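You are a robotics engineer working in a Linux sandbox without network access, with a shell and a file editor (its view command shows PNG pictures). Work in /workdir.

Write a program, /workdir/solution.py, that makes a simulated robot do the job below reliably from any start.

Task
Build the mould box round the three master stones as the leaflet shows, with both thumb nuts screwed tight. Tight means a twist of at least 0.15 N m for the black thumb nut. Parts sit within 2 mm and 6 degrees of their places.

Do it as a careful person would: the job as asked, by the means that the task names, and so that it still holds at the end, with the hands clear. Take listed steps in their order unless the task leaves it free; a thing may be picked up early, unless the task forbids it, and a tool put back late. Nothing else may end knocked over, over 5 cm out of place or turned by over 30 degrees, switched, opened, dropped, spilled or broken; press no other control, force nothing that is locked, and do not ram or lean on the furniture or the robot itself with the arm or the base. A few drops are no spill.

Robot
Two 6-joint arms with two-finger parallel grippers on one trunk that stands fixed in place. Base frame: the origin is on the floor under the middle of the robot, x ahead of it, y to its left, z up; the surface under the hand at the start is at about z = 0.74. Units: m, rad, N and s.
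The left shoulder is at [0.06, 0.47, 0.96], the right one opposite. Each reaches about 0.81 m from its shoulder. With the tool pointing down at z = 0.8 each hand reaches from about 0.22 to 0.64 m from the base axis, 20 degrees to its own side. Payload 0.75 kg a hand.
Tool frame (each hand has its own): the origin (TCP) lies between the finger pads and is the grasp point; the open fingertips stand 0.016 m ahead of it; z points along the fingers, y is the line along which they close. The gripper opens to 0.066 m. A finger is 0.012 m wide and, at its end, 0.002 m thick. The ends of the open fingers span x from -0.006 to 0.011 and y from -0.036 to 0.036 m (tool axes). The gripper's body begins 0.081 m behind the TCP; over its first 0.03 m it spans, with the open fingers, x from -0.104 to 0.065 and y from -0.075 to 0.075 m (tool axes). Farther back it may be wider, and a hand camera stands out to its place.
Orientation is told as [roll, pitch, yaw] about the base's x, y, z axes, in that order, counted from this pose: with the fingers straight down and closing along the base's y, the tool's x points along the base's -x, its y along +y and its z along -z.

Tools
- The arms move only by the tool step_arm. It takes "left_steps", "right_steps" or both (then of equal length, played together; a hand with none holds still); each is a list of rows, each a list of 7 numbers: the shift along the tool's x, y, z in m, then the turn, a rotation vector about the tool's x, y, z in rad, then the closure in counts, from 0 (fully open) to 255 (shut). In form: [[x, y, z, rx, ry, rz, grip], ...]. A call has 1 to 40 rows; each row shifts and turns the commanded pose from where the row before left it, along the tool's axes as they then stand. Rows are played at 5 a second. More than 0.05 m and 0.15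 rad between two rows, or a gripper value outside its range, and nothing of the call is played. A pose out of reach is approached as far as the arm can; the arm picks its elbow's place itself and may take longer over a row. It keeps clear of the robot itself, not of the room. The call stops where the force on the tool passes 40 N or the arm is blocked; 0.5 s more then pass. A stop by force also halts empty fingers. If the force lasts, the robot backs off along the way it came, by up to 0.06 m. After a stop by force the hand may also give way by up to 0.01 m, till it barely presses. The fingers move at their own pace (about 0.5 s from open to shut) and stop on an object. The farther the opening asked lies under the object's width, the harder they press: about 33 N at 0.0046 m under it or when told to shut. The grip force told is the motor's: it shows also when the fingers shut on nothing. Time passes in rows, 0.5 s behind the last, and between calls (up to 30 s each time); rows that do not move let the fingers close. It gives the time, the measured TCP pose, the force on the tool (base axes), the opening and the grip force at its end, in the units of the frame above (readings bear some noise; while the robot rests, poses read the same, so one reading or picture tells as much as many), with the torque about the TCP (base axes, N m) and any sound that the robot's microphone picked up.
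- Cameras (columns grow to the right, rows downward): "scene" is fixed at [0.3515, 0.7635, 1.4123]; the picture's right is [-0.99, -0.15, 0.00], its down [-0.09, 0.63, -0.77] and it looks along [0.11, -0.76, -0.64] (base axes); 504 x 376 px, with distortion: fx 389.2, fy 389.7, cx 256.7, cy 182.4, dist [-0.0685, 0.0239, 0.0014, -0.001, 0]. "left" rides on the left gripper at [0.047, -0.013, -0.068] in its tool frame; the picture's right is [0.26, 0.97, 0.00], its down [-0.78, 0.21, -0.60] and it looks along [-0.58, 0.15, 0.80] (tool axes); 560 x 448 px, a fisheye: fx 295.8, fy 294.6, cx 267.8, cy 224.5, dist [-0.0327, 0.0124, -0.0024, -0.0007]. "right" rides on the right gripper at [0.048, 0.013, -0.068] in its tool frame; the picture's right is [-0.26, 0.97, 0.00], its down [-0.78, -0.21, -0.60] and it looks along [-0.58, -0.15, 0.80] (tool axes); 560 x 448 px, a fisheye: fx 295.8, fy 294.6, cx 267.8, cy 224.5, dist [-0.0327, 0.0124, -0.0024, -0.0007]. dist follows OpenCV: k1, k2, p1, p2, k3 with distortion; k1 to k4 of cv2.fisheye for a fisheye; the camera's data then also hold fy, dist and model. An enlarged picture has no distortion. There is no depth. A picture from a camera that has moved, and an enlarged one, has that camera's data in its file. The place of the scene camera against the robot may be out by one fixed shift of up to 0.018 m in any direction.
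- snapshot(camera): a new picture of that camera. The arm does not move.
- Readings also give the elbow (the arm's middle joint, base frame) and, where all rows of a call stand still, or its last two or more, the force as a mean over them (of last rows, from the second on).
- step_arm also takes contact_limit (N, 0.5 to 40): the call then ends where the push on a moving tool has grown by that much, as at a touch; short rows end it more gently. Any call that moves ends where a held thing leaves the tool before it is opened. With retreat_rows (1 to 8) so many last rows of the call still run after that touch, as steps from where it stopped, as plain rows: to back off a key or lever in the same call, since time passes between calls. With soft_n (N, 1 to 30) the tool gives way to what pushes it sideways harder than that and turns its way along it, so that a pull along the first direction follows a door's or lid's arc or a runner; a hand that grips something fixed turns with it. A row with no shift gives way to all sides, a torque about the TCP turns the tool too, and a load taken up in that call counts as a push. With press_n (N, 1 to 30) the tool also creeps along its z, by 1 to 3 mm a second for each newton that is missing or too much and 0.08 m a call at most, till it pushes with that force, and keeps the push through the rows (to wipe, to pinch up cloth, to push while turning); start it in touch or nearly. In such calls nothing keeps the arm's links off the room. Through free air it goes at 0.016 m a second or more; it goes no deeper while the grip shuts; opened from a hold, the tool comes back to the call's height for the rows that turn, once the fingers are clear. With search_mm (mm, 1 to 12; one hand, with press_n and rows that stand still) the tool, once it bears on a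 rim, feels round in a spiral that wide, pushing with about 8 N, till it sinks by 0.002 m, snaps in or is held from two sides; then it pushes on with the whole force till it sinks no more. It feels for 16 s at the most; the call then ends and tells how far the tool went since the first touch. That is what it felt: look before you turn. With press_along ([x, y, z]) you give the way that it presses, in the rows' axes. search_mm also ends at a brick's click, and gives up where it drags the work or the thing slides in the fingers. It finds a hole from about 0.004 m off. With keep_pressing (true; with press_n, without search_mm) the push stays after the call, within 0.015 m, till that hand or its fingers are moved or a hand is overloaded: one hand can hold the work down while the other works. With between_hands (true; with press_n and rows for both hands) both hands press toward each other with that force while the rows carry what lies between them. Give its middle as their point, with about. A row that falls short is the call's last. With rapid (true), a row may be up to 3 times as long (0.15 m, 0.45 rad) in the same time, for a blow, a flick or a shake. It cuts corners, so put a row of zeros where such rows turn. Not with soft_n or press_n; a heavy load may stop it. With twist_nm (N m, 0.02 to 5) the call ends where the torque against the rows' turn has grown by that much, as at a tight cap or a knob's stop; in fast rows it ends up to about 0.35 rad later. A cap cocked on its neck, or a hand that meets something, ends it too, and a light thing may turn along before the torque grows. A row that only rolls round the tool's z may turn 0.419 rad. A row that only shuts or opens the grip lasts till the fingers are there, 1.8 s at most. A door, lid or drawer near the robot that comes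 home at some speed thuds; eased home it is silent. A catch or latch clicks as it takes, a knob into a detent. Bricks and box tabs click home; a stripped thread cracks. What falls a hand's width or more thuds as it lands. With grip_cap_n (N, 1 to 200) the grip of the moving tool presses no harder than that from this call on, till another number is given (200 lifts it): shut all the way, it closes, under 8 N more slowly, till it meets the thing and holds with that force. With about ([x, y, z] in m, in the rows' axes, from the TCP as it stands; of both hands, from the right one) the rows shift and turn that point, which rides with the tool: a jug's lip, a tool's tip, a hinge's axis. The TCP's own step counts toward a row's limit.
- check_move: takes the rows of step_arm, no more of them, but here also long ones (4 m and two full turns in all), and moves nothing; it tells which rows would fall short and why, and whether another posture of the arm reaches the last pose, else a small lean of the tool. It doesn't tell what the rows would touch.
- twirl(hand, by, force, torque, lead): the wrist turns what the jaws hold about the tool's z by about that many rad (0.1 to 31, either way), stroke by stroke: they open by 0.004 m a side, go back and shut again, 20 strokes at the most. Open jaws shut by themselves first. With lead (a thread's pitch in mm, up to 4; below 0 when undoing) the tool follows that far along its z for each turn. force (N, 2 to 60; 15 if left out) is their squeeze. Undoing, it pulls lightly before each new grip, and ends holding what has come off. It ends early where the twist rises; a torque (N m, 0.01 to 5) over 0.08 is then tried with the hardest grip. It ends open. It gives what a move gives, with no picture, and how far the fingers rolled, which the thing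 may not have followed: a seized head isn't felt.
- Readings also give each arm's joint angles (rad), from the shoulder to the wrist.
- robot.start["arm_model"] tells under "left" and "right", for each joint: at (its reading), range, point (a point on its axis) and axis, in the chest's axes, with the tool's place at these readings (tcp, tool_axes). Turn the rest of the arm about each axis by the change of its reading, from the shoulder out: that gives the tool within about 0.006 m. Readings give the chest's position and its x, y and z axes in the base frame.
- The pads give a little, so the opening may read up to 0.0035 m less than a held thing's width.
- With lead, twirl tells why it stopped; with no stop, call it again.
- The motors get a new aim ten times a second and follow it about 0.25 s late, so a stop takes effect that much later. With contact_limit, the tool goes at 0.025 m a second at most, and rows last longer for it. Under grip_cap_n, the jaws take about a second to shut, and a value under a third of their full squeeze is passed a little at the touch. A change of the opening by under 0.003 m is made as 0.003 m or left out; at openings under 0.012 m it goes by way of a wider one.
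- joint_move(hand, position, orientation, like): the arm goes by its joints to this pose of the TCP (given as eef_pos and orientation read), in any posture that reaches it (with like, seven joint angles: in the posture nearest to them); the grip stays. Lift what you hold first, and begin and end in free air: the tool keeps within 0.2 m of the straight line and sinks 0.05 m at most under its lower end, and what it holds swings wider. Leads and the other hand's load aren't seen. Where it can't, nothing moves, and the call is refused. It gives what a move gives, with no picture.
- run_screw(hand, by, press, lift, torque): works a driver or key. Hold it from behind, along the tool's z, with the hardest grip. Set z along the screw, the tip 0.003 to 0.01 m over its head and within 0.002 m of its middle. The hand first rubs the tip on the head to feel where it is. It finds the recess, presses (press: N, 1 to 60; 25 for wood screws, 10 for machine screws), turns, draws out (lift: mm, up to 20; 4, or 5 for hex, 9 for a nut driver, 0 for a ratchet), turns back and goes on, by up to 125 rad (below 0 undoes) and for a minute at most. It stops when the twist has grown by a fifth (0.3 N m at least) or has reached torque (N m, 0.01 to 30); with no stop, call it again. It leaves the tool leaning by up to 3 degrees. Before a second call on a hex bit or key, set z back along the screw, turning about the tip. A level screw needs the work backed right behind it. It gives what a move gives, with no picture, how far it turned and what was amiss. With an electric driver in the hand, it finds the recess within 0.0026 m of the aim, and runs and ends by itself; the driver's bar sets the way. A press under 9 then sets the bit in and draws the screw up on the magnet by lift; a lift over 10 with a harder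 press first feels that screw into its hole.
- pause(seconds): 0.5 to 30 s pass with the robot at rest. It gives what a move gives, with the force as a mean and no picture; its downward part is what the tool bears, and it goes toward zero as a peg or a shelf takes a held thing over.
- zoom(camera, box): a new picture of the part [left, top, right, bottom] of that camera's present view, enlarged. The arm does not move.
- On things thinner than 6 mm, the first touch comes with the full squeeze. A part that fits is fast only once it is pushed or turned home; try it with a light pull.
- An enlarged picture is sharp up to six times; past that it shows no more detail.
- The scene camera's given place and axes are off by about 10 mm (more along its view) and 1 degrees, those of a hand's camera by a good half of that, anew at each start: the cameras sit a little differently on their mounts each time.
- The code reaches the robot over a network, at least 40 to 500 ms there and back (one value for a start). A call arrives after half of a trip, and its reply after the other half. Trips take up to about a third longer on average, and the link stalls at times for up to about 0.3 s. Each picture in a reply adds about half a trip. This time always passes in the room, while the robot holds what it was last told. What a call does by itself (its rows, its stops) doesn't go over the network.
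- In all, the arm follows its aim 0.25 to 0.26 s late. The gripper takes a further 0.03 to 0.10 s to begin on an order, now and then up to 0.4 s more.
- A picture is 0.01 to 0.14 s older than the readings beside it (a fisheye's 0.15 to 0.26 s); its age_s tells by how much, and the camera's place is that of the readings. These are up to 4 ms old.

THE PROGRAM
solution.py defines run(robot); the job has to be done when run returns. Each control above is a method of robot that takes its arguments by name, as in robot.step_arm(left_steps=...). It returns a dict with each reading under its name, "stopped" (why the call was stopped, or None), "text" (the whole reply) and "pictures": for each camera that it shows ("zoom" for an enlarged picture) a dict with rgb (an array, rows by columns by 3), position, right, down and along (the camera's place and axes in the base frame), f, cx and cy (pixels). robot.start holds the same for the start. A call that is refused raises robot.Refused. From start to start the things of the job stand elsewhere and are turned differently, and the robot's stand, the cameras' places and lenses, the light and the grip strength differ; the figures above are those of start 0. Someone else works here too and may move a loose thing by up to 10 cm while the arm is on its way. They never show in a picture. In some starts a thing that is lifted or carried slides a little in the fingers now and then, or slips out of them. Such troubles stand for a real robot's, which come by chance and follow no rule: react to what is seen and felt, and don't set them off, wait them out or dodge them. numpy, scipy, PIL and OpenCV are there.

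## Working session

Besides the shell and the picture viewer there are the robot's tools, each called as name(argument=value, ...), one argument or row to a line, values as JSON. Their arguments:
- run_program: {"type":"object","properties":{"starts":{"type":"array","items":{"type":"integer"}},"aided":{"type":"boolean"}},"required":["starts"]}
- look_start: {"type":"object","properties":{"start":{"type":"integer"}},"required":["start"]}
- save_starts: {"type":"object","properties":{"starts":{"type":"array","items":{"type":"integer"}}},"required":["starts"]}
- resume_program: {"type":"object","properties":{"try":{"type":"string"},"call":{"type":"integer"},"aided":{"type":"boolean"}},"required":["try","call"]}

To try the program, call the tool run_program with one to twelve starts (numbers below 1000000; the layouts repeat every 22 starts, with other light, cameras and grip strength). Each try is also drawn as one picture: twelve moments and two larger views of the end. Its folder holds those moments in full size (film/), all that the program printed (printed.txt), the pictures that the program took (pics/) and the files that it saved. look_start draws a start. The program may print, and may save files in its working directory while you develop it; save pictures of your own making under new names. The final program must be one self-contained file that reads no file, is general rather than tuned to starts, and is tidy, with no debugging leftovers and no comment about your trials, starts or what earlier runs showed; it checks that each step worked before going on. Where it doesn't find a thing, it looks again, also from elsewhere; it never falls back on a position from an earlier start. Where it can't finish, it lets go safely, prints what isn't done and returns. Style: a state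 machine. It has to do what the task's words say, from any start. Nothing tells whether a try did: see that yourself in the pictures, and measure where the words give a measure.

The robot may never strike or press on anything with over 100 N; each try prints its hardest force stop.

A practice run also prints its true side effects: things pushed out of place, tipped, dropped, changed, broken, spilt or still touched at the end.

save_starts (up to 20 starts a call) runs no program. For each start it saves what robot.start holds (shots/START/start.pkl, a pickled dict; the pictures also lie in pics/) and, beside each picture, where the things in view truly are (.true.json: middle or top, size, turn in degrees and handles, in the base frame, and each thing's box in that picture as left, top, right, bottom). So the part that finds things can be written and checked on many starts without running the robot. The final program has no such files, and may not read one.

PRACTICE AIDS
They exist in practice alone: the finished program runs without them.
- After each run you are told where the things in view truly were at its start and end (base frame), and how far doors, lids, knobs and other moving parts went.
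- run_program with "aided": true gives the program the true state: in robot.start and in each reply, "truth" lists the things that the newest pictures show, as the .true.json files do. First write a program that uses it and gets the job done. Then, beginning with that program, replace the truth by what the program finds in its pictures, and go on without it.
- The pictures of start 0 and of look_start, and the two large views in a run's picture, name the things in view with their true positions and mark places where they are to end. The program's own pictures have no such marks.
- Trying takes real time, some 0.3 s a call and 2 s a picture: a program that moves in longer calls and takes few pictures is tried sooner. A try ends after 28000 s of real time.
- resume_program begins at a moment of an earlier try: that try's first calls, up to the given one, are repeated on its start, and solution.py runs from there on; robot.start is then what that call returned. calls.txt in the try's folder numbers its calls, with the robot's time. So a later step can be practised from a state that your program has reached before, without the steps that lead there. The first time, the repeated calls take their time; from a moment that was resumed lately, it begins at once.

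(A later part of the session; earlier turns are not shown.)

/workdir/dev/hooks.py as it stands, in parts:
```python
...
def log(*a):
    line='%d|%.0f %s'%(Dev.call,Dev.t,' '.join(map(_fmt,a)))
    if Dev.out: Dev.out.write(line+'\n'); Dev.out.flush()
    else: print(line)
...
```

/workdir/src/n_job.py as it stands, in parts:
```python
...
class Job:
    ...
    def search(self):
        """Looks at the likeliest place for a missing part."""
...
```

```bash
cd /workdir; cat src/g_arm.py src/d_kin.py src/f_calib.py; cat dev/L.sh dev/S.py dev/ov.py
```

```text
# ---------------------------------------------------------------- moving an arm

ROW_SHIFT, ROW_TURN = 0.045, 0.14


class Arm:
    """One arm: what it last read, where it is told to be, the play of its joints and what it holds."""

    def __init__(self, start, side, link, calibration):
        self.side, self.link, self.calibration = side, link, calibration
        self.sign = 1 if side == "left" else -1
        self.read = read_pose(start, side)
        self.take(start)
        self.aim, self.opening = self.read, FULL_OPENING
        self.nominal_mount = inv(self.read) @ View(start["pictures"][side]).told
        self.extra_sag, self.extra_drag, self.sag_doubt = np.zeros(6), np.zeros(6), np.full(6, 3e-3 ** 2)
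        self.part = self.grip = None
        self.illusion, self.parked, self.finger_fits = pose(), False, 0

    def take(self, reply):
        self.width = reply[self.side + "_width"]
        self.torque = np.array(reply[self.side + "_ft_torque"])
        self.q = np.array(reply[self.side + "_joint angles"])[USED_JOINTS] * self.link.signs
        self.take_pose(read_pose(reply, self.side))

    def take_pose(self, read):
        change = between(self.read, read)
        self.calibration.moved(self.side, norm(change[:3]) + 0.1 * norm(change[3:]))
        self.read, fine = read, self.link.inverse(read)
        if np.abs(fine - self.q).max() < 0.03:
            self.q = fine

    @property
    def tool(self):
        return self.calibration.tool(self.side, self.q, self.read)

    def camera(self, x=None):
        calibration = self.calibration
        return calibration.tool(self.side, self.q, self.read, x) @ calibration.mount(self.side, self.nominal_mount, x)

    def joints_for(self, T):
        return self.calibration.joints_for(self.side, T)

    def pose_at(self, q):
        return self.calibration.tool(self.side, q, self.link.forward(q))

    def play(self, q):
        """How far each joint sags from its command, and how far friction holds it back."""
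        torque = self.link.weight_torque(q, self.part.kind.mass if self.part else 0)
        sag = np.array([0, 3.5, 4, 0.4, -1.3, 0]) + np.array([0, 2.7, 1, 10, 7, 0]) * torque
        drag = np.array([3, 12, 3.5, 3.7, 4.5, 2.7]) + np.array([0, 1.1, 1.2, 3, 7, 0]) * np.abs(torque)
        return sag * 1e-3 + self.extra_sag, np.maximum(drag * 1e-3 + self.extra_drag, 1e-3)

    def learn(self, start, goal, way):
        """Corrects sag and friction by where a free move came to rest."""
        miss = np.clip(self.q - goal, -0.012, 0.012)
        self.sag_doubt = np.minimum(self.sag_doubt + 0.6e-3 ** 2 + norm(goal - start) * 3e-3 ** 2, 3e-3 ** 2)
        gain = np.abs(way) * self.sag_doubt / (self.sag_doubt + 3e-3 ** 2)
        self.extra_sag = np.clip(self.extra_sag + gain * miss, -0.015, 0.015)
        self.extra_drag = np.clip(self.extra_drag - 0.15 * way * miss, -0.008, 0.012)
        self.sag_doubt *= 1 - gain

    def command(self, q, way):
        """The pose to ask for, so that joints which move in the given ways come to rest at q."""
        sag, drag = self.play(q)
        return self.link.forward(q - sag + drag * way)

    def rows(self, T):
        """As many rows as it takes to get the commanded pose to T."""
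        start, twist, rows = self.aim, between(self.aim, T), []
        count = int(max(norm(twist[:3]) / ROW_SHIFT, norm(twist[3:]) / ROW_TURN)) + 1
        for i in range(count):
            aim = nudged(start, twist * (i + 1) / count)
            step, self.aim = inv(self.aim) @ aim, aim
            rows.append([*step[:3, 3].tolist(), *rotvec(step[:3, :3]).tolist(), 255 * (1 - self.opening / FULL_OPENING)])
        return rows

    def rows_through(self, path):
        """Rows through the joint readings of a path, with the play taken up beforehand and let out after."""
        ways = np.clip(np.diff(np.vstack([self.q, path]), axis=0) / 0.0007, -1, 1)
        rows = self.rows(self.command(self.q, 0.8 * ways[0]))
        for q, way in zip(path, ways):
            rows += self.rows(self.command(q, way))
        return rows + self.rows(self.aim) + self.rows(self.command(path[-1], 0)), ways[-1]

# ---------------------------------------------------------------- the arms' geometry

SIDES = ("left", "right")
USED_JOINTS = [0, 1, 3, 4, 5, 6]


class Linkage:
    """Waist, shoulder, elbow and a three-joint wrist; every angle counts about +z or +y when upright."""

    def __init__(self, start, side):
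        model = start["arm_model"][side]
        points = np.array(model["point"], float)[USED_JOINTS]
        axes = np.array(model["axis"], float)[USED_JOINTS]
        self.signs = np.array([1.0, 1, 1, 1, 1, 1])
        self.signs[[0, 3, 5]] = np.sign(axes[0, 2])
        self.limits = np.sort(np.array(model["range"], float)[USED_JOINTS] * self.signs[:, None], axis=1)
        self.shoulder = points[1] + np.round(start["chest position"], 3)
        at = np.array(model["at"], float)[USED_JOINTS] * self.signs
        self.upper = (about_z(at[0]) @ about_y(at[1])).T @ (points[2] - points[1]) * [1, 0, 1]
        self.forearm = norm(points[4] - points[2])
        self.hand = norm(np.array(model["tcp"]) - points[4])

    def frames(self, q):
        """Tool pose, and a point on each joint's axis with that axis."""
        waist = about_z(q[0])
        fore = waist @ about_y(q[1] + q[2])
        rolled = fore @ about_z(q[3])
        R = rolled @ about_y(q[4]) @ about_z(q[5])
        elbow = self.shoulder + waist @ about_y(q[1]) @ self.upper
        wrist = elbow + fore[:, 2] * self.forearm
        points = np.array([self.shoulder, self.shoulder, elbow, wrist, wrist, wrist])
        axes = np.array([Z, waist[:, 1], waist[:, 1], fore[:, 2], rolled[:, 1], R[:, 2]])
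        return pose(wrist + R[:, 2] * self.hand, R), points, axes

    def forward(self, q):
        return self.frames(q)[0]

    def jacobian(self, q):
        T, points, axes = self.frames(q)
        return np.vstack([np.cross(axes, T[:3, 3] - points).T, axes.T])

    def inverse(self, T):
        """Joint angles, elbow up, for one pose or an array of them; NaN where the wrist can't get there."""
        reach = T[..., :3, 3] - T[..., :3, 2] * self.hand - self.shoulder
        upper, level = norm(self.upper), np.hypot(reach[..., 0], reach[..., 1])
        cosine = (level ** 2 + reach[..., 2] ** 2 - upper ** 2 - self.forearm ** 2) / (2 * upper * self.forearm)
        cosine = np.where(np.abs(cosine) < 1, cosine, np.nan)
        bend, crank = np.arccos(cosine), np.arctan2(self.upper[0], self.upper[2])
        lead = np.arctan2(self.forearm * np.sin(bend), upper + self.forearm * cosine)
        q0 = np.arctan2(reach[..., 1], reach[..., 0])
        q1 = np.arctan2(level, reach[..., 2]) - lead - crank
        q2 = bend + crank
        W = about_y(-q1 - q2) @ about_z(-q0) @ T[..., :3, :3]
        return np.stack([q0, q1, q2, np.arctan2(W[..., 1, 2], W[..., 0, 2]), np.arccos(np.clip(W[..., 2, 2], -1, 1)),
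                         np.arctan2(W[..., 2, 1], -W[..., 2, 0])], -1)

    def strain(self, q):
        """What it costs to work at these joint angles; infinite out of reach or close to a limit."""
        room = np.minimum(q - self.limits[:, 0], self.limits[:, 1] - q).min(-1)
        bend = q[..., 2] - np.arctan2(self.upper[0], self.upper[2])
        cost = 2 * ramp(room, 0.15, 0.035) + 2 * ramp(bend, 0.9, 0.4) + ramp(q[..., 4], 0.6, 0.25) + 0.05 * q[..., 5] ** 2
        return np.where(np.isnan(cost), np.inf, cost)

    def weight_torque(self, q, load):
        """Rough torque of the arm's own weight and its load on each joint."""
        T, points, axes = self.frames(q)
        masses = [(1, 0.8, 0.3 * points[1] + 0.7 * points[2]), (2, 0.7, 0.35 * points[2] + 0.65 * points[4]),
                  (4, 0.8, T[:3, 3] - 0.12 * T[:3, 2]), (4, 2 * load, T[:3, 3])]
        torque = np.zeros(6)
        for last, mass, centre in masses:
            torque[:last + 1] += (axes * np.cross(centre - points, -9.81 * mass * Z)).sum(1)[:last + 1]
        return torque


def read_pose(reply, side):
    R = Rotation.from_euler("xyz", reply[side + "_orientation"]).as_matrix() @ TOOL_DOWN
    return pose(reply[side + "_eef_pos"], R)


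# ---------------------------------------------------------------- where hands and cameras truly are


class Calibration:
    """Kalman filter over the base's place and over what each arm's readings leave out.

    The state holds the base's x, y and yaw, and for each arm the offsets of its joints, the shift of its
    foot, the error of its camera's mount and an error of the tool's pose that fades as the arm moves on.
    """

    JOINTS, FOOT, MOUNT, PASSING, SIZE = slice(0, 6), slice(6, 9), slice(9, 15), slice(15, 21), 21
    PASSING_COV = spread(0.7, 0.15)

    def __init__(self, links):
        self.links = links
        arm = np.r_[np.array([20, 20, 20, 45, 40, 45]) * 1e-3, np.full(3, 3 * MM), np.array([4.5, 3, 6]) * MM,
                    np.full(3, 0.4 * DEG), np.sqrt(np.diag(self.PASSING_COV))]
        self.x = np.zeros(3 + 2 * self.SIZE)
        self.P = np.diag(np.r_[0.05, 0.05, 0.1, arm, arm] ** 2)

    def span(self, side, part=slice(0, SIZE)):
        first = 3 + self.SIZE * SIDES.index(side)
        return slice(first + part.start, first + part.stop)

    def base(self, x=None):
        x = self.x if x is None else x
        return pose([x[0], x[1], BASE_TOP], about_z(x[2]))

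    def doubt_base(self, shift, turn):
        self.P[:3, :3] += np.diag([shift, shift, turn]) ** 2

    def tool(self, side, q, read, x=None):
        """True tool pose for the joint angles and the pose that are read."""
        own = (self.x if x is None else x)[self.span(side)]
        link = self.links[side]
        T = link.forward(q + own[self.JOINTS]) @ inv(link.forward(q)) @ read
        return nudged(shifted(T, own[self.FOOT]), own[self.PASSING])

    def joints_for(self, side, T):
        """Joint readings at which the tool truly has this pose."""
        own = self.x[self.span(side)]
        q = self.links[side].inverse(shifted(nudged(T, -own[self.PASSING]), -own[self.FOOT]))
        return q - own[self.JOINTS]

    def mount(self, side, nominal, x=None):
        return nudged(nominal, (self.x if x is None else x)[self.span(side, self.MOUNT)])

    def moved(self, side, distance):
        """Lets the passing error fade after the tool has gone some distance."""
        keep, own = np.exp(-distance / 0.15), self.span(side, self.PASSING)
        self.x[own] *= keep
        self.P[own] *= keep
        self.P[:, own] *= keep
        self.P[own, own] += self.PASSING_COV * (1 - keep ** 2)

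    def slopes(self, measure, side):
        """Derivatives of measure(state) by the states of the base and of one arm."""
        H, here = np.zeros((6, len(self.x))), measure(self.x)
        for i in np.r_[0:3, self.span(side)]:
            H[:, i] = (measure(self.x + 1e-5 * (np.arange(len(self.x)) == i)) - here) / 1e-5
        return H

    def doubt(self, measure, side):
        H = self.slopes(measure, side)
        return H @ self.P @ H.T

    def update(self, miss, side, info):
        """Takes in that miss(state) should be zero, with this information."""
        prior = self.x
        for _ in range(3):
            H = self.slopes(miss, side)
            gain = self.P @ H.T @ np.linalg.solve(np.eye(6) + info @ H @ self.P @ H.T, info)
            last, self.x = self.x, prior - gain @ (miss(self.x) + H @ (prior - self.x))
            if np.abs(self.x - last).max() < 2e-3:
                break
        self.P = self.P - gain @ H @ self.P
        self.P = (self.P + self.P.T) / 2
#!/bin/bash
# L.sh run_start from to  : condensed log
awk -F'|' -v a=${2:-0} -v b=${3:-99999} '$1+0>=a && $1+0<=b' /workdir/runs/$1*/log.txt | grep -vE "${4:- (found|locate|fingers|costs) }" | cut -c1-190
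import sys,glob,re
# S.py RUN : one line per leg / episode
for d in sorted(glob.glob('/workdir/runs/%s*'%sys.argv[1])):
    out=[]; n=0; ins=0; st=0
    for l in open(d+'/log.txt'):
        m=re.match(r'(\d+)\|(\d+) (.*)',l)
        if not m: out.append(l.strip()[:100]); continue
        c,t,s=m.groups()
        if s.startswith('== search'):
            if not n: c0=c
            n+=1; continue
        if s.startswith('== ') and not s.startswith('== choose') and n: out.append('[search x%d @%s]'%(n,c0)); n=0
        if s.startswith('leg'):
            w=s.split(); out.append('%s:%s%s'%(c,w[1][0],w[2][:3])+('_' if ' to None' in s else '>'))
        if s.startswith('INSERT'):
            k=int(s.split()[1])
            if out[-1].isdigit() and k: out[-1]=str(k)
            else: out.append(str(k))
        if s.startswith('VERIFY'):
            v=[float(x) for x in re.search(r'\[(.*?)\]',s).group(1).split()]
            if v[0]>=2.5 or v[2]>=2.5: out.append('BAD%s'%v)
        if s.startswith(('SETBACK','NO WAY','STOPPED','SYNC','NUT','stroke','== draw','BUDGET')): out.append('{%s@%s}'%(s.replace('SETBACK the ','').replace('stopped in row','row')[:46 if not s.startswith('stroke') else 14],c))
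    if n: out.append('[search x%d @%s]'%(n,c0))
    print(d.split('/')[-1],'t',t,' '.join(out[:int(sys.argv[2]) if len(sys.argv)>2 else 110]),'\n')
import sys,glob,cv2,numpy as np
# ov.py RUN call[:idx]... -> pics/m1.png
run=glob.glob('/workdir/runs/%s*'%sys.argv[1])[0]; fs=[]
for a in sys.argv[2:]:
    c,_,i=a.partition(':'); l=sorted(glob.glob(run+'/ov/%04d_*.jpg'%int(c)))
    if i=='r': l=glob.glob(run+'/pics/%03d_*.png'%int(c))
    elif i: l=[l[int(k)] for k in i.split(',')]
    fs+=l
ims=[cv2.imread(f) for f in fs]; cols=min(3,len(ims)); H=max(i.shape[0] for i in ims); W=560
out=np.zeros(((len(ims)+cols-1)//cols*H,cols*W,3),np.uint8)
for k,i in enumerate(ims):
    out[k//cols*H:k//cols*H+i.shape[0],k%cols*W:k%cols*W+i.shape[1]]=i
    cv2.putText(out,fs[k].split('/')[-1],(k%cols*W+4,k//cols*H+18),0,0.55,(255,0,255),2)
cv2.imwrite('/workdir/pics/m1.png',out)
```

```bash
cd /workdir; dev/L.sh 026_start1 280 312 | cut -c1-220 | head -90
```

```text
281|524 gauge [0.1 -0.7 0.3 0.7 -0.1 0.2] 0.35 [0.0 -0.7 0.8 0.8 -0.1 0.2] 0.36
281|524    TRUE [-20.0 252.0 61.0] est-true [-2.3 -0.5 -0.6] foot/top [36.0 86.0] tilt 0 base [462.0 7.0] -90.00 est [462.4 10.9] -0.30
281|524 == carry real 560
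283|533 == insert real 566
285|533 gauge [0.2 -0.2 -0.2 -0.0 0.2 0.1] 0.66 [0.3 -0.3 -0.7 -0.1 0.2 0.1] 0.67
285|533    TRUE [-57.0 2.0 44.0] est-true [-0.5 0.5 -0.8] foot/top [18.0 70.0] tilt 1 base [462.0 7.0] -90.00 est [462.6 10.1] -0.18
285|533 INSERT 0 [2.9 22.9 23.4] [-1.3 2.5 23.2 0.1 0.1 -0.1]
286|536 settle [2.3 -3.3 -1.2]
287|537 settle [0.7 0.3 0.7]
288|540   dip [5.3 2.7 10.1]
289|543   wag [5.7 -1.3 5.3]
290|547   heel [1.2 -0.9 0.2]
291|549   home [1.0 -1.1 -0.5]
293|549 gauge [0.1 -0.1 -0.2 0.4 0.1 0.2] 0.67 [0.1 -0.2 -0.6 0.4 -0.1 0.2] 0.68
293|549    TRUE [-56.0 0.0 20.0] est-true [-1.1 -0.1 -0.3] foot/top [-5.0 45.0] tilt 0 base [462.0 7.0] -90.00 est [462.4 10.2] -0.11
293|549 INSERT 1 [2.0 -0.4 -0.1] [-0.9 -0.1 -0.3 0.1 0.6 -0.4]
293|549 == release real 603
296|554 sight long wall [0.7 0.2 -0.7 0.1 0.4 0.1] 0.83
296|554    TRUE [-56.0 0.0 20.0] est-true [0.5 0.2 -0.7] foot/top [-5.0 45.0] tilt 0 base [462.0 7.0] -90.00 est [462.6 10.0] -0.18
296|554 VERIFY near long wall [0.7 -0.9 -0.5] 0.38
296|554 == choose real 612
296|554 == approach real 613
296|554 leg right cross wall <508.5 -287.8 771.5 tilt0/0 yaw0> to cross wall 3 <-22.7 0.0 22.4 tilt170/0 yaw180> 8.34
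301|570 sight cross wall [-1.8 0.3 -1.0 0.1 -0.9 -0.0] 0.40
301|570    TRUE [41.0 -297.0 7.0] est-true [5.3 -0.9 0.5] foot/top [-15.0 30.0] tilt 0 base [462.0 7.0] -90.00 est [462.9 10.2] -0.12
301|570 == choose real 621
301|570 == search real 621
304|577 == choose real 625
304|577 == approach real 626
304|577 leg right cross wall <508.9 -335.1 771.5 tilt0/0 yaw0> to cross wall 3 <-22.7 0.0 22.4 tilt170/0 yaw180> 8.34
307|585 sight cross wall [-1.4 0.5 -0.9 -0.0 -0.8 -0.0] 0.39
307|585    TRUE [41.0 -344.0 7.0] est-true [5.6 -1.1 0.5] foot/top [-15.0 30.0] tilt 0 base [462.0 7.0] -90.00 est [462.9 10.1] -0.11
307|585 == choose real 630
307|585 == search real 630
310|590 == choose real 633
310|590 == search real 633
280|524 settle [0.9 1.3 1.4]
281|525 settle [1.2 -0.0 0.4]
282|527 settle [1.7 0.2 0.5]
283|528 settle [1.3 0.3 0.6]
284|530   dip [3.2 5.7 13.0]
285|532   heel [0.4 1.0 1.1]
286|534   home [0.2 1.0 1.1]
288|534 gauge [0.3 -0.0 -0.2 -0.1 0.3 0.1] 0.50 [0.2 -0.0 -0.3 0.1 2.4 -0.3] 0.48
288|534    TRUE [1.0 82.0 5.0] est-true [-0.3 -0.1 -0.3] foot/top [-4.0 14.0] tilt 0 base [462.0 -91.0] -90.00 est [460.8 -93.8] -0.68
288|534 INSERT 1 [0.9 0.4 0.9] [0.7 -0.3 0.7 0.1 0.3 -0.3]
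288|534 == release real 413
292|538 sight oval stone [0.8 -0.4 -0.2 0.1 -0.0 0.1] 0.85
292|538    TRUE [1.0 82.0 4.0] est-true [-0.2 -0.2 -0.2] foot/top [-5.0 13.0] tilt 0 base [462.0 -91.0] -90.00 est [460.7 -93.3] -0.78
292|538 VERIFY oval stone [0.9 -0.3 -0.2] 0.09
292|538 == choose real 418
292|538 == approach real 419
292|538 leg right round stone <302.8 -500.3 755.2 tilt19/-91 yaw-80> to round stone <3.6 0.0 17.5 tilt180/0 yaw180> 3.63
298|553 sight round stone [0.4 -0.2 0.1 -0.6 -0.2 0.5] 0.54
298|553    TRUE [-162.0 -484.0 -15.0] est-true [4.1 -4.1 0.2] foot/top [-24.0 -6.0] tilt 0 base [462.0 -91.0] -90.00 est [460.7 -93.3] -0.78
298|553 == choose real 428
298|553 == approach real 428
298|553 leg right round stone <296.2 -579.2 749.2 tilt1/106 yaw90> to round stone <1.3 0.0 17.9 tilt170/0 yaw180> 3.87
302|562 sight round stone [-0.3 3.0 0.4 0.8 0.2 -0.1] 0.38
302|562 == grasp real 435
303|565 close in [-0.1 -0.2 1.5 0.0 0.1 -0.1]
304|566 width 52.90
307|568 gauge [1.1 -0.3 -0.2 0.0 0.5 -0.0] 0.60 [1.1 -0.3 -0.3 0.0 0.8 -0.1] 0.61
307|568 == carry real 440
309|577 == insert real 448
311|577 gauge [-0.0 0.1 0.1 -0.2 -0.4 -0.0] 0.64 [-0.0 0.1 0.1 -0.2 -0.6 -0.0] 0.64
311|577    TRUE [-1.0 -1.0 26.0] est-true [0.8 0.7 -1.0] foot/top [17.0 36.0] tilt 1 base [462.0 -91.0] -90.00 est [460.9 -93.4] -0.68
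311|577 INSERT 0 [0.3 20.8 21.2] [-0.2 -0.3 21.0 0.4 0.1 0.3]
312|579 settle [0.3 -3.4 -3.2]
280|519 settle [1.6 -0.1 -0.1]
281|520 settle [0.7 0.7 0.7]
282|522 settle [1.3 0.2 0.2]
284|522 gauge [-0.2 -0.1 0.2 -0.0 -0.1 0.0] 0.63 [-0.4 -0.1 0.5 -0.2 0.4 0.2] 0.63
284|522    TRUE [0.4 -80.0 34.0] est-true [-0.6 -0.1 1.1] foot/top [15.0 54.0] tilt 1 base [461.0 7.0] -91.00 est [462.8 6.9] -0.39
284|522 INSERT 1 [2.4 16.4 16.4] [-1.5 1.6 16.4 0.4 0.2 -0.1]
285|524 settle [1.3 -0.6 -0.6]
286|525 settle [0.5 -0.3 -0.3]
287|527   feel 0 [0.9 12.1 12.1]
288|530   feel 1.20 [1.4 7.9 7.9]
289|532   home [0.7 0.1 0.1]
291|532 gauge [-0.2 -0.0 0.2 0.0 -0.0 -0.0] 0.54 [-0.3 -0.1 0.4 -0.2 0.2 0.1] 0.57
291|532    TRUE [1.4 -81.0 18.0] est-true [-1.3 -0.2 1.0] foot/top [-1.0 38.0] tilt 0 base [461.0 7.0] -91.00 est [463.0 7.0] -0.38
291|532 INSERT 2 [1.4 0.3 0.3] [-1.3 0.6 0.3 -0.1 0.1 0.1]
291|532 == release real 475
295|536 sight cone [-1.6 -0.1 0.8 1.9 -1.0 -0.0] 0.70
295|536    TRUE [0.4 -82.0 18.0] est-true [-0.7 0.1 1.5] foot/top [-1.0 37.0] tilt 0 base [461.0 7.0] -91.00 est [463.2 7.0] -0.40
295|536 VERIFY cone of the small stone [1.4 0.8 0.8] 2.15
295|536 == choose real 482
295|536 == approach real 483
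295|536 leg left cone <374.0 292.7 767.8 tilt0/-3 yaw-90> to cone of the round stone <-1.1 0.0 23.4 tilt160/0 yaw180> 3.73
```

```bash
cd /workdir; ls runs | tail -14; sed -i 's#runs/$1\*/log.txt#runs/$1/log.txt#' dev/L.sh; sed -i "s#glob.glob('/workdir/runs/%s\*'%sys.argv\[1\])\[0\]#sorted(glob.glob('/workdir/runs/%s*'%sys.argv[1]))[0]#" dev/ov.py
for s in 0 1 2 3 4 5 6 7 8 9 10 15; do echo -n "$s: "; awk -F'|' '$1+0<900' runs/026_start$s/log.txt | awk '/== /{st=$3} /sight (cross|long)/{if(st=="approach") printf "%s%s ", substr($3,1,1), $NF}' | cut -c1-170; echo; done; python dev/ov.py 026_start1 301 307
```

```text
024_start0
025_start0
026_start0
026_start1
026_start10
026_start15
026_start2
026_start3
026_start4
026_start5
026_start6
026_start7
026_start8
026_start9
0: l0.63 l0.63 l0.68 c0.52 c0.71 c0.49 c0.67 c0.48 c0.85 c0.63 

1: l0.62 l0.68 c0.40 c0.39 c0.42 c0.41 c0.40 c0.33 c0.31 c0.31 c0.38 c0.41 c0.41 c0.40 c0.40 c0.40 c0.40 c0.41 c0.41 c0.29 c0.41 c0.41 c0.42 c0.39 c0.40 c0.41 c0.40 c0.40 c0

2: l0.67 l0.86 l0.63 c0.43 c0.45 c0.44 c0.43 c0.43 c0.45 c0.72 c0.43 c0.37 c0.44 c0.43 c0.43 c0.37 c0.42 c0.32 c0.38 c0.43 c0.43 c0.42 c0.37 c0.37 c0.36 c0.44 c0.43 c0.37 c0

3: l0.74 l0.76 c0.42 c0.42 c0.42 c0.42 c0.42 c0.39 c0.38 c0.42 c0.41 c0.40 c0.40 c0.43 c0.38 c0.40 c0.42 c0.40 c0.40 c0.41 c0.36 c0.42 c0.35 c0.40 c0.41 c0.43 c0.41 c0.43 c0

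4: l0.66 l0.72 c0.46 c0.48 c0.79 c0.47 c0.78 c0.44 c0.46 

5: l0.56 l0.55 c0.69 c0.52 c0.03 c0.48 c0.57 

6: l0.73 l0.72 l0.70 c0.49 c0.80 c0.46 c0.39 c0.41 c0.43 c0.43 c0.43 c0.32 c0.38 c0.38 c0.31 c0.31 c0.38 c0.38 c0.31 c0.37 c0.37 c0.31 c0.39 c0.38 c0.38 c0.37 c0.38 c0.37 c0

7: l0.61 l0.64 c0.41 c0.40 c0.40 c0.41 c0.33 c0.40 c0.40 c0.39 c0.40 c0.29 c0.41 c0.40 c0.40 c0.41 c0.28 c0.41 c0.40 c0.40 c0.47 c0.41 c0.34 c0.40 c0.32 c0.40 c0.40 c0.41 c0

8: l0.67 l0.86 l0.65 c0.42 c0.44 c0.43 c0.44 c0.44 c0.43 c0.42 c0.47 c0.39 c0.43 c0.44 c0.44 c0.43 c0.43 c0.43 c0.43 c0.43 c0.44 c0.44 c0.42 c0.43 c0.43 c0.39 c0.39 c0.39 c0

9: l0.74 l0.79 l0.74 c0.41 c0.54 c0.69 c0.44 c0.42 c0.38 c0.44 c0.45 c0.44 c0.39 c0.43 c0.44 c0.38 c0.43 c0.44 c0.38 c0.43 c0.40 c0.40 c0.43 c0.44 c0.44 c0.38 c0.39 c0.43 c0

10: l0.63 l0.54 c0.40 c0.40 c0.40 c0.40 c0.41 c0.41 c0.39 c0.41 c0.41 c0.40 c0.41 c0.39 c0.38 c0.41 c0.39 c0.27 c0.40 c0.40 c0.39 c0.28 c0.40 c0.41 c0.40 c0.40 c0.40 c0.30 c0

15: l0.66 l0.72 c0.43 c0.43 c0.42 c0.46 c0.45 c0.45 c0.70 c0.43 c0.43 c0.43 c0.37 c0.43 c0.44 c0.42 c0.44 c0.42 c0.43 c0.42 c0.43 c0.37 c0.43 c0.44 c0.43 c0.42 c0.39 c0.42 c0
```

View /workdir/pics/m1.png

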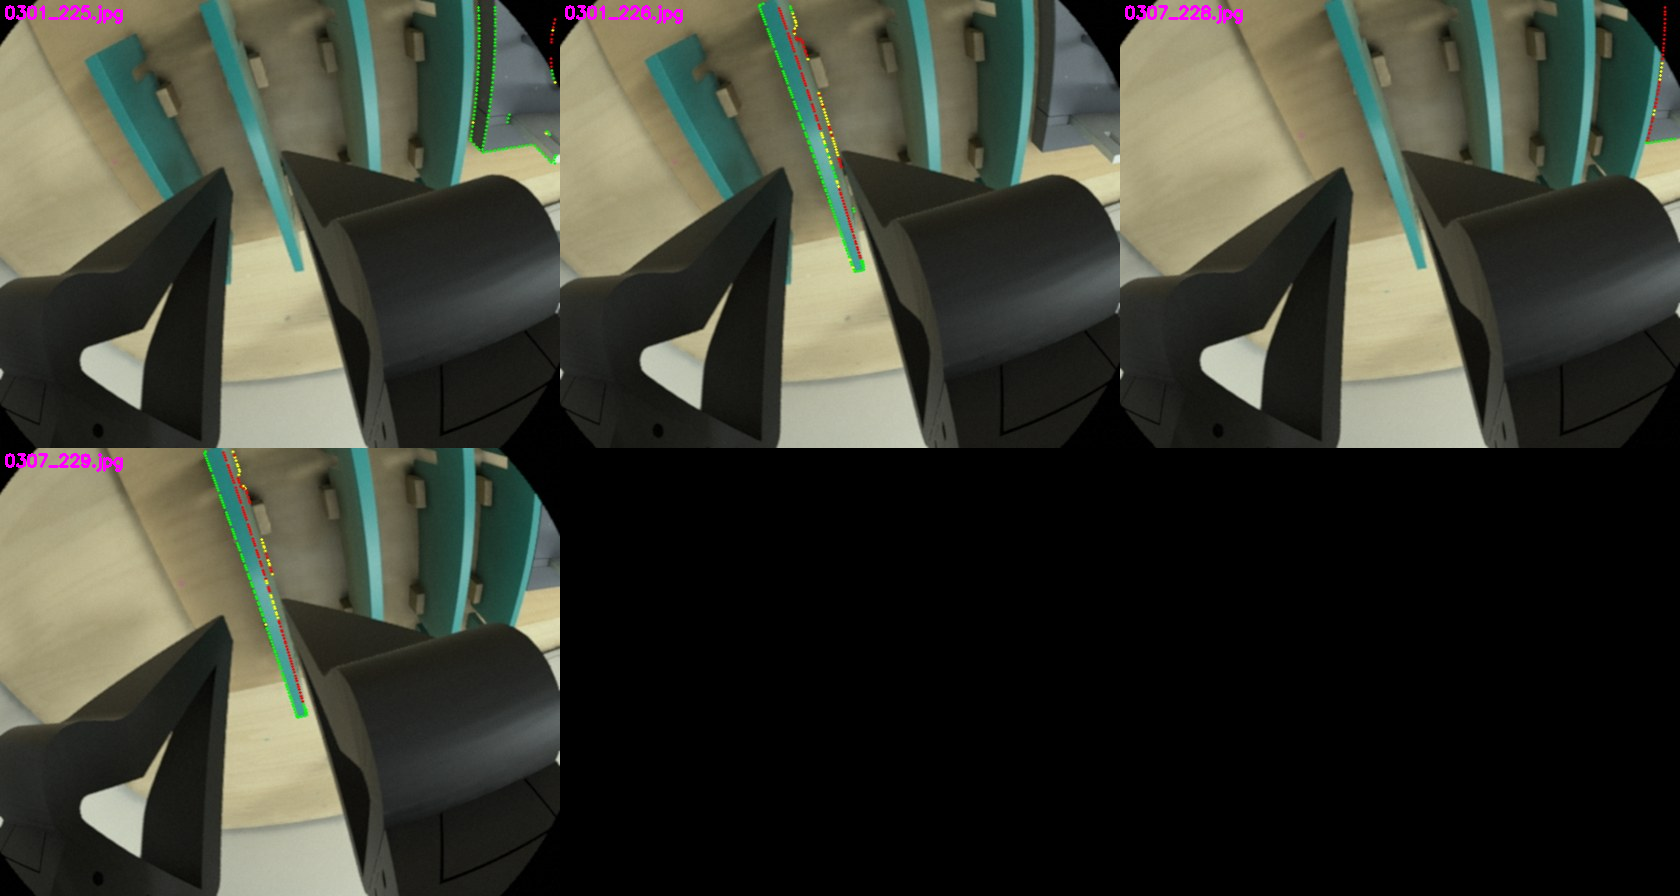

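```bash
cd /workdir; for s in 0 1 2 3 4 5 6 7 8 9 10 15; do echo -n "$s: "; cat runs/026_start$s/log.txt | awk '/== /{st=$3} /sight (cross|long)/{if(st=="release") printf "%s%s ", substr($3,1,1), $NF} /VERIFY (cross|.* long)/{if(st=="release"){match($0,/\[.*\]/); printf "%s ", substr($0,RSTART,RLENGTH)}}' | cut -c1-260; done | grep .; dev/L.sh 026_start0 270 330 ' (found|locate|fingers|costs|settle) ' | cut -c1-150
```

```text
0: l0.69 [1.4 -0.8 -0.5] l0.80 [1.0 -1.4 -0.5] c0.59 [0.8 0.3 2.0] c0.74 [1.1 -1.0 2.2] c0.65 [1.4 -1.3 2.8] c0.81 [0.3 -0.9 0.2] c0.63 [1.2 -1.3 2.1] c0.64 [2.2 -1.0 2.8] c0.66 [0.7 0.2 1.0] 
1: l0.76 [1.3 -1.8 -0.2] l0.83 [0.7 -0.9 -0.5] c0.57 [2.2 0.6 1.1] c0.51 [1.2 1.0 2.1] c0.78 [0.2 -1.0 0.5] 
2: l0.80 [0.7 -1.3 -0.2] l0.83 [0.5 -0.9 -0.7] l0.79 [0.9 -1.3 -0.9] c0.55 [1.1 -1.6 3.6] c0.72 [1.2 -2.4 1.8] c0.59 [1.5 -0.3 1.3] c0.57 [1.0 -0.6 1.9] c0.62 [1.4 -0.3 1.2] 
3: l0.82 [0.9 -0.1 0.1] l0.86 [0.4 -1.0 -0.6] c0.52 [1.6 0.6 1.4] c0.71 [1.2 -0.6 0.8] c0.51 [0.9 -0.5 3.2] c0.76 [0.5 -2.1 0.9] c0.52 [1.6 0.8 1.0] c0.52 [1.7 -0.4 1.8] 
4: l0.84 [1.1 -1.8 -0.4] l0.85 [0.9 -1.5 -1.1] c0.68 [1.1 1.0 1.2] c0.61 [0.5 -0.3 1.0] c0.78 [0.9 -0.9 0.3] c0.58 [1.8 -0.1 1.0] c0.64 [1.3 -0.9 1.4] 
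5: l0.74 [0.6 -1.0 -0.6] l0.80 [0.7 -0.9 -0.3] c0.72 [1.2 -1.4 2.7] 
6: l0.83 [0.3 -0.9 -0.3] l0.61 [0.9 -0.3 -0.2] l0.84 [0.7 -1.2 -0.5] c0.48 [1.7 0.9 1.1] c0.79 [1.3 -1.1 0.2] c0.47 [1.2 -0.2 2.4] c0.53 [1.9 0.0 0.9] c0.53 [2.0 -0.1 1.3] 
7: l0.79 [0.9 -1.4 -0.3] l0.84 [0.9 -1.5 -1.4] c0.59 [1.4 -0.3 1.8] c0.53 [1.0 -0.7 2.6] c0.66 [0.7 -0.2 1.2] c0.74 [0.6 -2.0 0.3] c0.48 [1.1 0.7 1.2] 
8: l0.78 [1.0 -1.3 -0.6] l0.81 [1.2 -1.6 -0.7] l0.79 [1.0 -1.4 -0.7] c0.52 [1.8 -1.2 1.4] c0.62 [1.2 -0.4 2.3] c0.57 [1.0 -1.2 1.9] c0.63 [1.3 -0.3 0.5] 
9: l0.83 [0.7 -1.0 -0.9] l0.74 [0.7 -0.1 0.1] l0.81 [0.6 -1.2 -0.2] c0.55 [1.4 -0.4 2.2] c0.74 [2.2 -1.6 -0.4] c0.58 [1.7 -1.1 2.3] c0.51 [1.8 0.7 1.2] c0.48 [0.8 -0.2 2.0] 
10: l0.79 [0.6 -0.9 0.2] l0.75 [0.3 -1.2 0.1] 
15: l0.76 [0.5 -1.1 0.4] l0.80 [1.1 -0.6 -0.3] c0.60 [1.5 -1.4 2.5] c0.56 [0.3 -0.1 1.6] c0.75 [0.5 -1.8 0.6] c0.56 [1.2 -1.7 2.5] c0.62 [0.9 -1.7 2.9] c0.62 [0.7 -0.1 1.1] c0.61 [0.6 -0.7 1.7] 
273|424   dip [6.7 9.0 17.6]
274|427   wag [4.7 3.4 9.9]
275|431   heel [1.4 5.2 6.9]
276|433   home [2.1 4.2 6.2]
278|433 gauge [-0.1 0.2 -0.0 -0.1 -0.4 -0.2] 0.29 [-0.8 -0.0 0.5 0.4 -0.8 -0.2] 0.28
278|433    TRUE [57.0 2.0 25.0] est-true [-0.2 -3.8 1.4] foot/top [0.0 50.0] tilt 1 base [510.0 9.0] -90.00 est [508.7 13.0] 1.04
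278|433 INSERT 3 [2.4 4.2 8.5] [0.6 -1.8 6.4 -0.9 -0.4 0.2]
281|438   dip [4.9 6.5 13.8]
282|441   wag [6.1 6.4 13.6]
283|445   heel [1.9 6.2 6.5]
284|447   home [2.4 7.0 8.5]
286|447 gauge [-0.1 0.1 0.0 -0.0 -0.2 0.0] 0.27 [-0.5 -0.5 0.4 1.0 -0.3 -0.9] 0.27
286|447    TRUE [55.0 -1.0 28.0] est-true [0.7 -1.9 0.7] foot/top [2.0 53.0] tilt 1 base [510.0 10.0] -89.00 est [508.6 13.1] 1.05
286|447 INSERT 4 [3.1 7.6 9.8] [-0.5 -2.9 8.7 -0.5 -0.4 -0.0]
291|454   dip [6.2 8.6 16.4]
292|457   wag [6.2 6.6 14.2]
293|461   heel [1.7 5.9 7.5]
294|463   home [1.8 6.9 7.4]
296|463 gauge [-0.1 -0.1 -0.0 0.0 0.0 0.1] 0.28 [0.9 0.1 -0.6 -0.3 0.7 -0.4] 0.28
296|463    TRUE [56.0 1.0 27.0] est-true [0.3 -2.4 1.5] foot/top [0.0 54.0] tilt 1 base [510.0 10.0] -89.00 est [508.8 13.3] 1.09
296|463 INSERT 5 [1.5 8.1 8.9] [0.1 -1.4 8.5 -0.1 -0.6 -0.0]
301|471   dip [6.1 8.6 16.8]
302|474   wag [6.4 4.6 12.6]
303|478   heel [2.4 6.4 7.3]
304|480   home [2.0 5.4 6.9]
306|480 gauge [-0.1 0.1 0.0 -0.1 -0.2 -0.0] 0.28 [1.7 -0.5 -1.5 0.6 0.6 -1.8] 0.27
306|480    TRUE [57.0 2.0 26.0] est-true [-0.2 -3.4 0.9] foot/top [0.0 51.0] tilt 1 base [509.0 10.0] -89.00 est [508.4 13.8] 1.20
306|480 INSERT 6 [1.9 5.8 8.1] [0.6 -1.4 6.9 -0.5 -0.3 0.2]
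311|488   dip [7.0 6.8 15.8]
312|491   wag [5.1 5.0 12.3]
313|494   heel [1.2 5.2 7.1]
314|496   home [1.2 5.5 7.4]
316|496 gauge [-0.1 -0.0 0.0 0.1 0.0 0.1] 0.28 [-0.9 -0.3 0.7 0.7 -0.3 -0.1] 0.28
316|496    TRUE [56.0 2.0 26.0] est-true [-0.2 -3.4 1.6] foot/top [0.0 53.0] tilt 1 base [509.0 10.0] -89.00 est [508.4 13.8] 1.21
316|496 INSERT 7 [1.7 6.6 8.7] [-0.3 -1.4 7.6 -0.4 -0.5 -0.1]
321|504   dip [6.2 7.0 14.7]
322|507   wag [7.0 5.3 13.6]
323|511   heel [2.6 6.3 7.8]
324|513   home [2.9 7.8 9.5]
324|513 SETBACK the long wall doesn't go in
324|513 == recover real 632
325|515 == carry real 634
327|518 == insert real 636
329|518 gauge [-0.2 0.1 0.0 -0.3 -0.3 -0.2] 0.32 [-0.3 -0.2 0.1 0.4 -0.3 -1.0] 0.32
329|518    TRUE [58.0 1.0 50.0] est-true [-0.8 -2.1 0.1] foot/top [25.0 75.0] tilt 1 base [509.0 11.0] -89.00 est [508.9 13.6] 1.15
329|518 INSERT 0 [2.2 27.9 32.3] [1.1 -1.1 30.1 -0.9 -0.7 0.1]
```

```bash
cd /workdir; dev/L.sh 026_start0 244 272 ' (found|locate|fingers|costs|settle) ' | cut -c1-150; python dev/ov.py 026_start0 296:0,1,2 295:r 296:r
```

```text
244|377 width 5.20
246|377 gauge [0.6 0.8 0.3 -0.1 0.4 0.0] 0.35 [1.0 0.9 -0.0 -0.1 0.5 -0.1] 0.36
246|377    TRUE [-18.0 206.0 10.0] est-true [0.6 0.4 0.6] foot/top [-15.0 35.0] tilt 0 base [511.0 8.0] -90.00 est [510.6 11.7] 0.42
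249|379 gauge [0.1 -0.0 0.0 0.0 0.0 0.2] 0.38 [0.3 -0.0 -0.1 0.0 0.0 0.2] 0.38
249|379    TRUE [-16.0 206.0 61.0] est-true [0.8 0.6 1.8] foot/top [36.0 87.0] tilt 0 base [511.0 8.0] -90.00 est [510.6 11.4] 0.36
249|379 == carry real 417
252|391 == insert real 428
254|391 gauge [-0.2 -0.1 -0.1 0.1 -0.1 0.1] 0.34 [-1.7 -0.2 0.9 0.2 -0.8 1.0] 0.35
254|391    TRUE [55.0 -1.0 38.0] est-true [-0.6 -0.0 0.6] foot/top [12.0 63.0] tilt 1 base [511.0 8.0] -90.00 est [510.2 11.2] 0.38
254|391 INSERT 0 [2.7 18.6 18.7] [-1.8 -1.0 18.6 -0.0 0.2 -0.3]
257|396   dip [8.4 9.5 19.6]
258|399   wag [5.0 1.5 8.5]
259|403   heel [1.9 5.4 6.4]
260|405   home [2.0 4.9 7.0]
262|405 gauge [-0.1 -0.2 -0.1 0.1 0.0 0.1] 0.32 [-1.1 -0.2 0.6 0.1 -0.6 0.9] 0.34
262|405    TRUE [58.0 -2.0 26.0] est-true [-0.7 -0.9 1.0] foot/top [1.0 51.0] tilt 0 base [510.0 9.0] -90.00 est [509.4 12.5] 0.71
262|405 INSERT 1 [4.0 5.9 8.1] [1.1 -2.9 7.0 -0.5 -0.5 -0.5]
264|409   dip [6.9 7.0 15.0]
265|412   wag [6.0 4.8 12.7]
266|416   heel [3.3 4.3 5.7]
267|418   home [3.5 3.1 6.5]
269|418 gauge [-0.1 -0.1 -0.1 0.2 -0.0 0.1] 0.32 [-1.6 0.3 1.3 -0.2 -0.6 1.4] 0.34
269|418    TRUE [57.0 -2.0 25.0] est-true [0.1 -3.7 0.9] foot/top [0.0 50.0] tilt 0 base [510.0 9.0] -90.00 est [509.1 12.9] 0.87
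269|418 INSERT 2 [7.5 2.7 9.1] [1.0 -5.7 5.9 -1.3 -1.4 -1.0]
```

View /workdir/pics/m1.png

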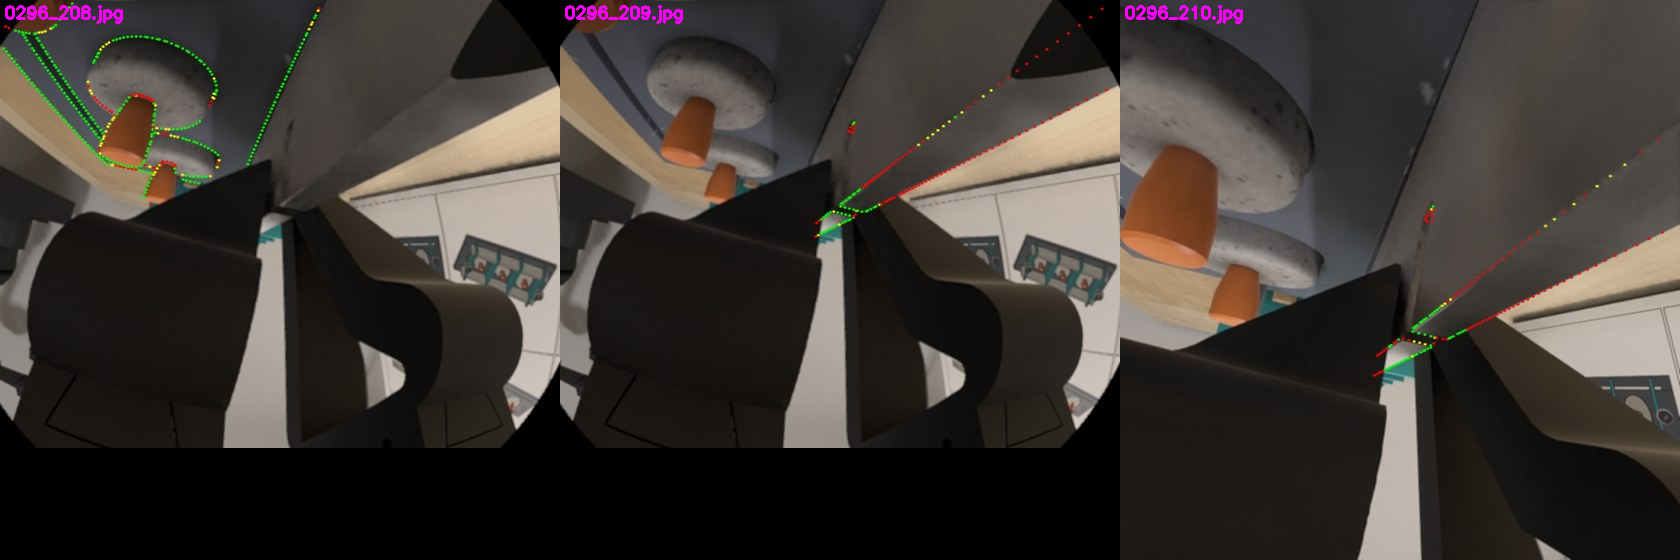

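```bash
cd /workdir; cat > dev/W.py <<'E'
import sys,glob,re,numpy as np
# W.py RUN kindprefix : per insertion: hold, attempts, gauge score, true errors
for d in sorted(glob.glob('/workdir/runs/%s*'%sys.argv[1])):
    cur=None; out=[]
    for l in open(d+'/log.txt'):
        m=re.match(r'(\d+)\|(\d+) (.*)',l)
        if not m: continue
        c,t,s=m.groups()
        if s.startswith('leg'):
            cur=None
            if s.split()[2].startswith(sys.argv[2]):
                h=re.findall(r'<(.*?)>',s)[-1].split(); cur=dict(c=c,arm=s.split()[1][0],seat=re.search(r' to (.*?) <',s).group(1),x=h[0],lean=(180-int(h[3][4:].split('/')[0]))*(1 if h[3].endswith('/0') else -1),n=0,g=[],cost=s.split()[-1],res='')
                out.append(cur)
        if cur is None: continue
        if s.startswith('INSERT'): cur['n']+=1
        if s.startswith('gauge') and cur['n']: cur['g'].append(float(s.split(']')[1].split()[0]))
        if s.startswith('SETBACK'): cur['res']+='X'
        if s.startswith('VERIFY'): cur['res']+='v'
    print(d.split('/')[-1],' | '.join('@%s %s %s x%s l%d n%d g%.2f %s'%(o['c'],o['arm'],o['seat'].replace(' long wall','').replace('cross wall ','#'),o['x'],o['lean'],o['n'],np.mean(o['g'] or [0]),o['res']) for o in out if o['n']))
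E
python dev/W.py 026 long; echo; python dev/W.py 026 cross
```

```text
026_start0 @238 l far x-26.6 l45 n16 g0.29 XX | @422 l far x-26.6 l45 n4 g0.42 v | @471 l near x-1.1 l20 n2 g0.46 v
026_start1 @243 l far x-5.2 l38 n2 g0.40 v | @271 l near x1.3 l10 n2 g0.67 v
026_start10 @438 l near x-5.2 l38 n13 g0.44 Xv | @564 l far x-67.6 l50 n4 g0.40 v
026_start15 @359 l far x-25.2 l38 n2 g0.38 v | @388 l near x1.3 l10 n2 g0.63 v
026_start2 @215 l near x-5.2 l38 n2 g0.42 v | @242 r far x-1.1 l20 n2 g0.56 v | @271 l near x-5.2 l38 n2 g0.43 v
026_start3 @234 l far x-66.6 l45 n4 g0.34 v | @276 l near x-1.1 l20 n2 g0.57 v
026_start4 @273 l far x-5.2 l38 n10 g0.40 Xv | @378 l near x1.3 l10 n2 g0.71 v
026_start5 @248 l far x-26.6 l45 n3 g0.39 v | @287 l near x-1.1 l20 n2 g0.56 v
026_start6 @244 l near x-25.2 l38 n2 g0.43 v | @271 r far x-66.6 l45 n2 g0.24 v | @298 l near x-25.2 l38 n2 g0.44 v
026_start7 @228 l far x-25.2 l38 n2 g0.37 v | @256 l near x1.3 l10 n2 g0.65 v
026_start8 @277 l near x-26.6 l45 n2 g0.45 v | @307 r far x-5.2 l38 n2 g0.36 v | @335 l near x-26.6 l45 n2 g0.39 v
026_start9 @252 l near x-23.4 l30 n2 g0.40 v | @279 r far x-25.2 l38 n4 g0.27 v | @325 l near x-23.4 l30 n2 g0.39 v

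026_start0 @498 r #3 x-25.1 l20 n5 g0.53 v | @543 l #2 x-17.2 l38 n6 g0.53 v | @595 r #3 x-25.1 l20 n5 g0.52 v | @640 l #1 x-17.2 l38 n5 g0.50 vv | @689 r #3 x-15.4 l30 n5 g0.60 v | @736 r #4 x-22.7 l10 n5 g0.57 v | @774 r #4 x-25.1 l20 n5 g0.55 vv
026_start1 @1882 r #3 x-22.7 l10 n5 g0.52 v | @1990 r #2 x-17.2 l38 n5 g0.50 v | @2034 l #1 x-17.2 l38 n5 g0.52 v
026_start10 
026_start15 @436 r #3 x-25.1 l20 n5 g0.56 v | @479 r #2 x-17.2 l38 n5 g0.56 v | @519 l #1 x-17.2 l38 n5 g0.46 v | @1070 r #3 x-22.7 l10 n5 g0.46 v | @1115 r #3 x-13.1 l20 n5 g0.55 vv | @1156 r #3 x-15.4 l30 n5 g0.59 vv | @1214 r #4 x-22.7 l10 n5 g0.46 v
026_start2 @356 r #1 x-17.2 l38 n5 g0.50 v | @396 l #1 x-25.1 l20 n5 g0.52 vv | @2688 r #2 x-22.7 l10 n5 g0.49 v | @2756 r #3 x-22.7 l10 n5 g0.48 v | @2798 r #4 x-22.7 l10 n5 g0.50 v
026_start3 @2187 r #3 x-25.1 l20 n16 g0.46 XX | @3280 r #3 x-25.1 l20 n5 g0.53 v | @3321 l #2 x-18.6 l45 n5 g0.54 v | @3804 r #3 x-15.4 l30 n5 g0.54 v | @3846 l #1 x-18.6 l45 n5 g0.51 vv | @3916 r #3 x-25.1 l20 n5 g0.52 v | @3983 r #4 x-22.7 l10 n16 g0.43 XX | @4117 r #4 x-27.4 l30 n5 g0.54 v
026_start4 @405 r #3 x-22.7 l10 n6 g0.44 v | @460 r #2 x-17.2 l38 n5 g0.47 v | @506 l #1 x-17.2 l38 n5 g0.60 v | @551 r #3 x-25.1 l20 n6 g0.46 v | @603 r #4 x-22.7 l10 n10 g0.47 XX | @717 r #4 x-25.8 l-12 n5 g0.48 v
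026_start5 @315 r #3 x-15.4 l30 n6 g0.61 v | @369 r #3 x-15.4 l30 n16 g0.51 XXXX | @530 r #3 x-25.1 l20 n7 g0.27 XXXXXXXXXXXXXXXXXXX
026_start6 @328 r #2 x-17.2 l38 n4 g0.49 v | @368 l #1 x-17.2 l38 n7 g0.59 v | @414 r #2 x-17.2 l38 n5 g0.52 v | @1412 r #3 x-25.1 l20 n5 g0.50 v | @1529 r #4 x-22.7 l10 n5 g0.47 v
026_start7 @4901 r #3 x-13.1 l20 n5 g0.50 v | @5016 r #2 x-18.6 l45 n16 g0.43 XX | @5268 r #2 x-18.6 l45 n6 g0.55 v | @5322 l #2 x-17.2 l38 n21 g0.56 XXv | @5496 l #1 x-17.2 l38 n5 g0.56 v | @16278 r #4 x-22.7 l10 n5 g0.47 v
026_start8 @431 r #1 x-18.6 l45 n5 g0.61 v | @1110 r #2 x-13.1 l20 n5 g0.52 v | @4403 r #3 x-22.7 l10 n6 g0.49 v | @4647 r #4 x-22.7 l10 n5 g0.52 v
026_start9 @368 r #2 x-15.4 l30 n5 g0.53 v | @414 l #1 x-17.2 l38 n7 g0.53 v | @1003 r #2 x-17.2 l38 n5 g0.50 v | @1059 r #3 x-22.7 l10 n5 g0.53 v | @1115 r #4 x-22.7 l10 n6 g0.53 v
```

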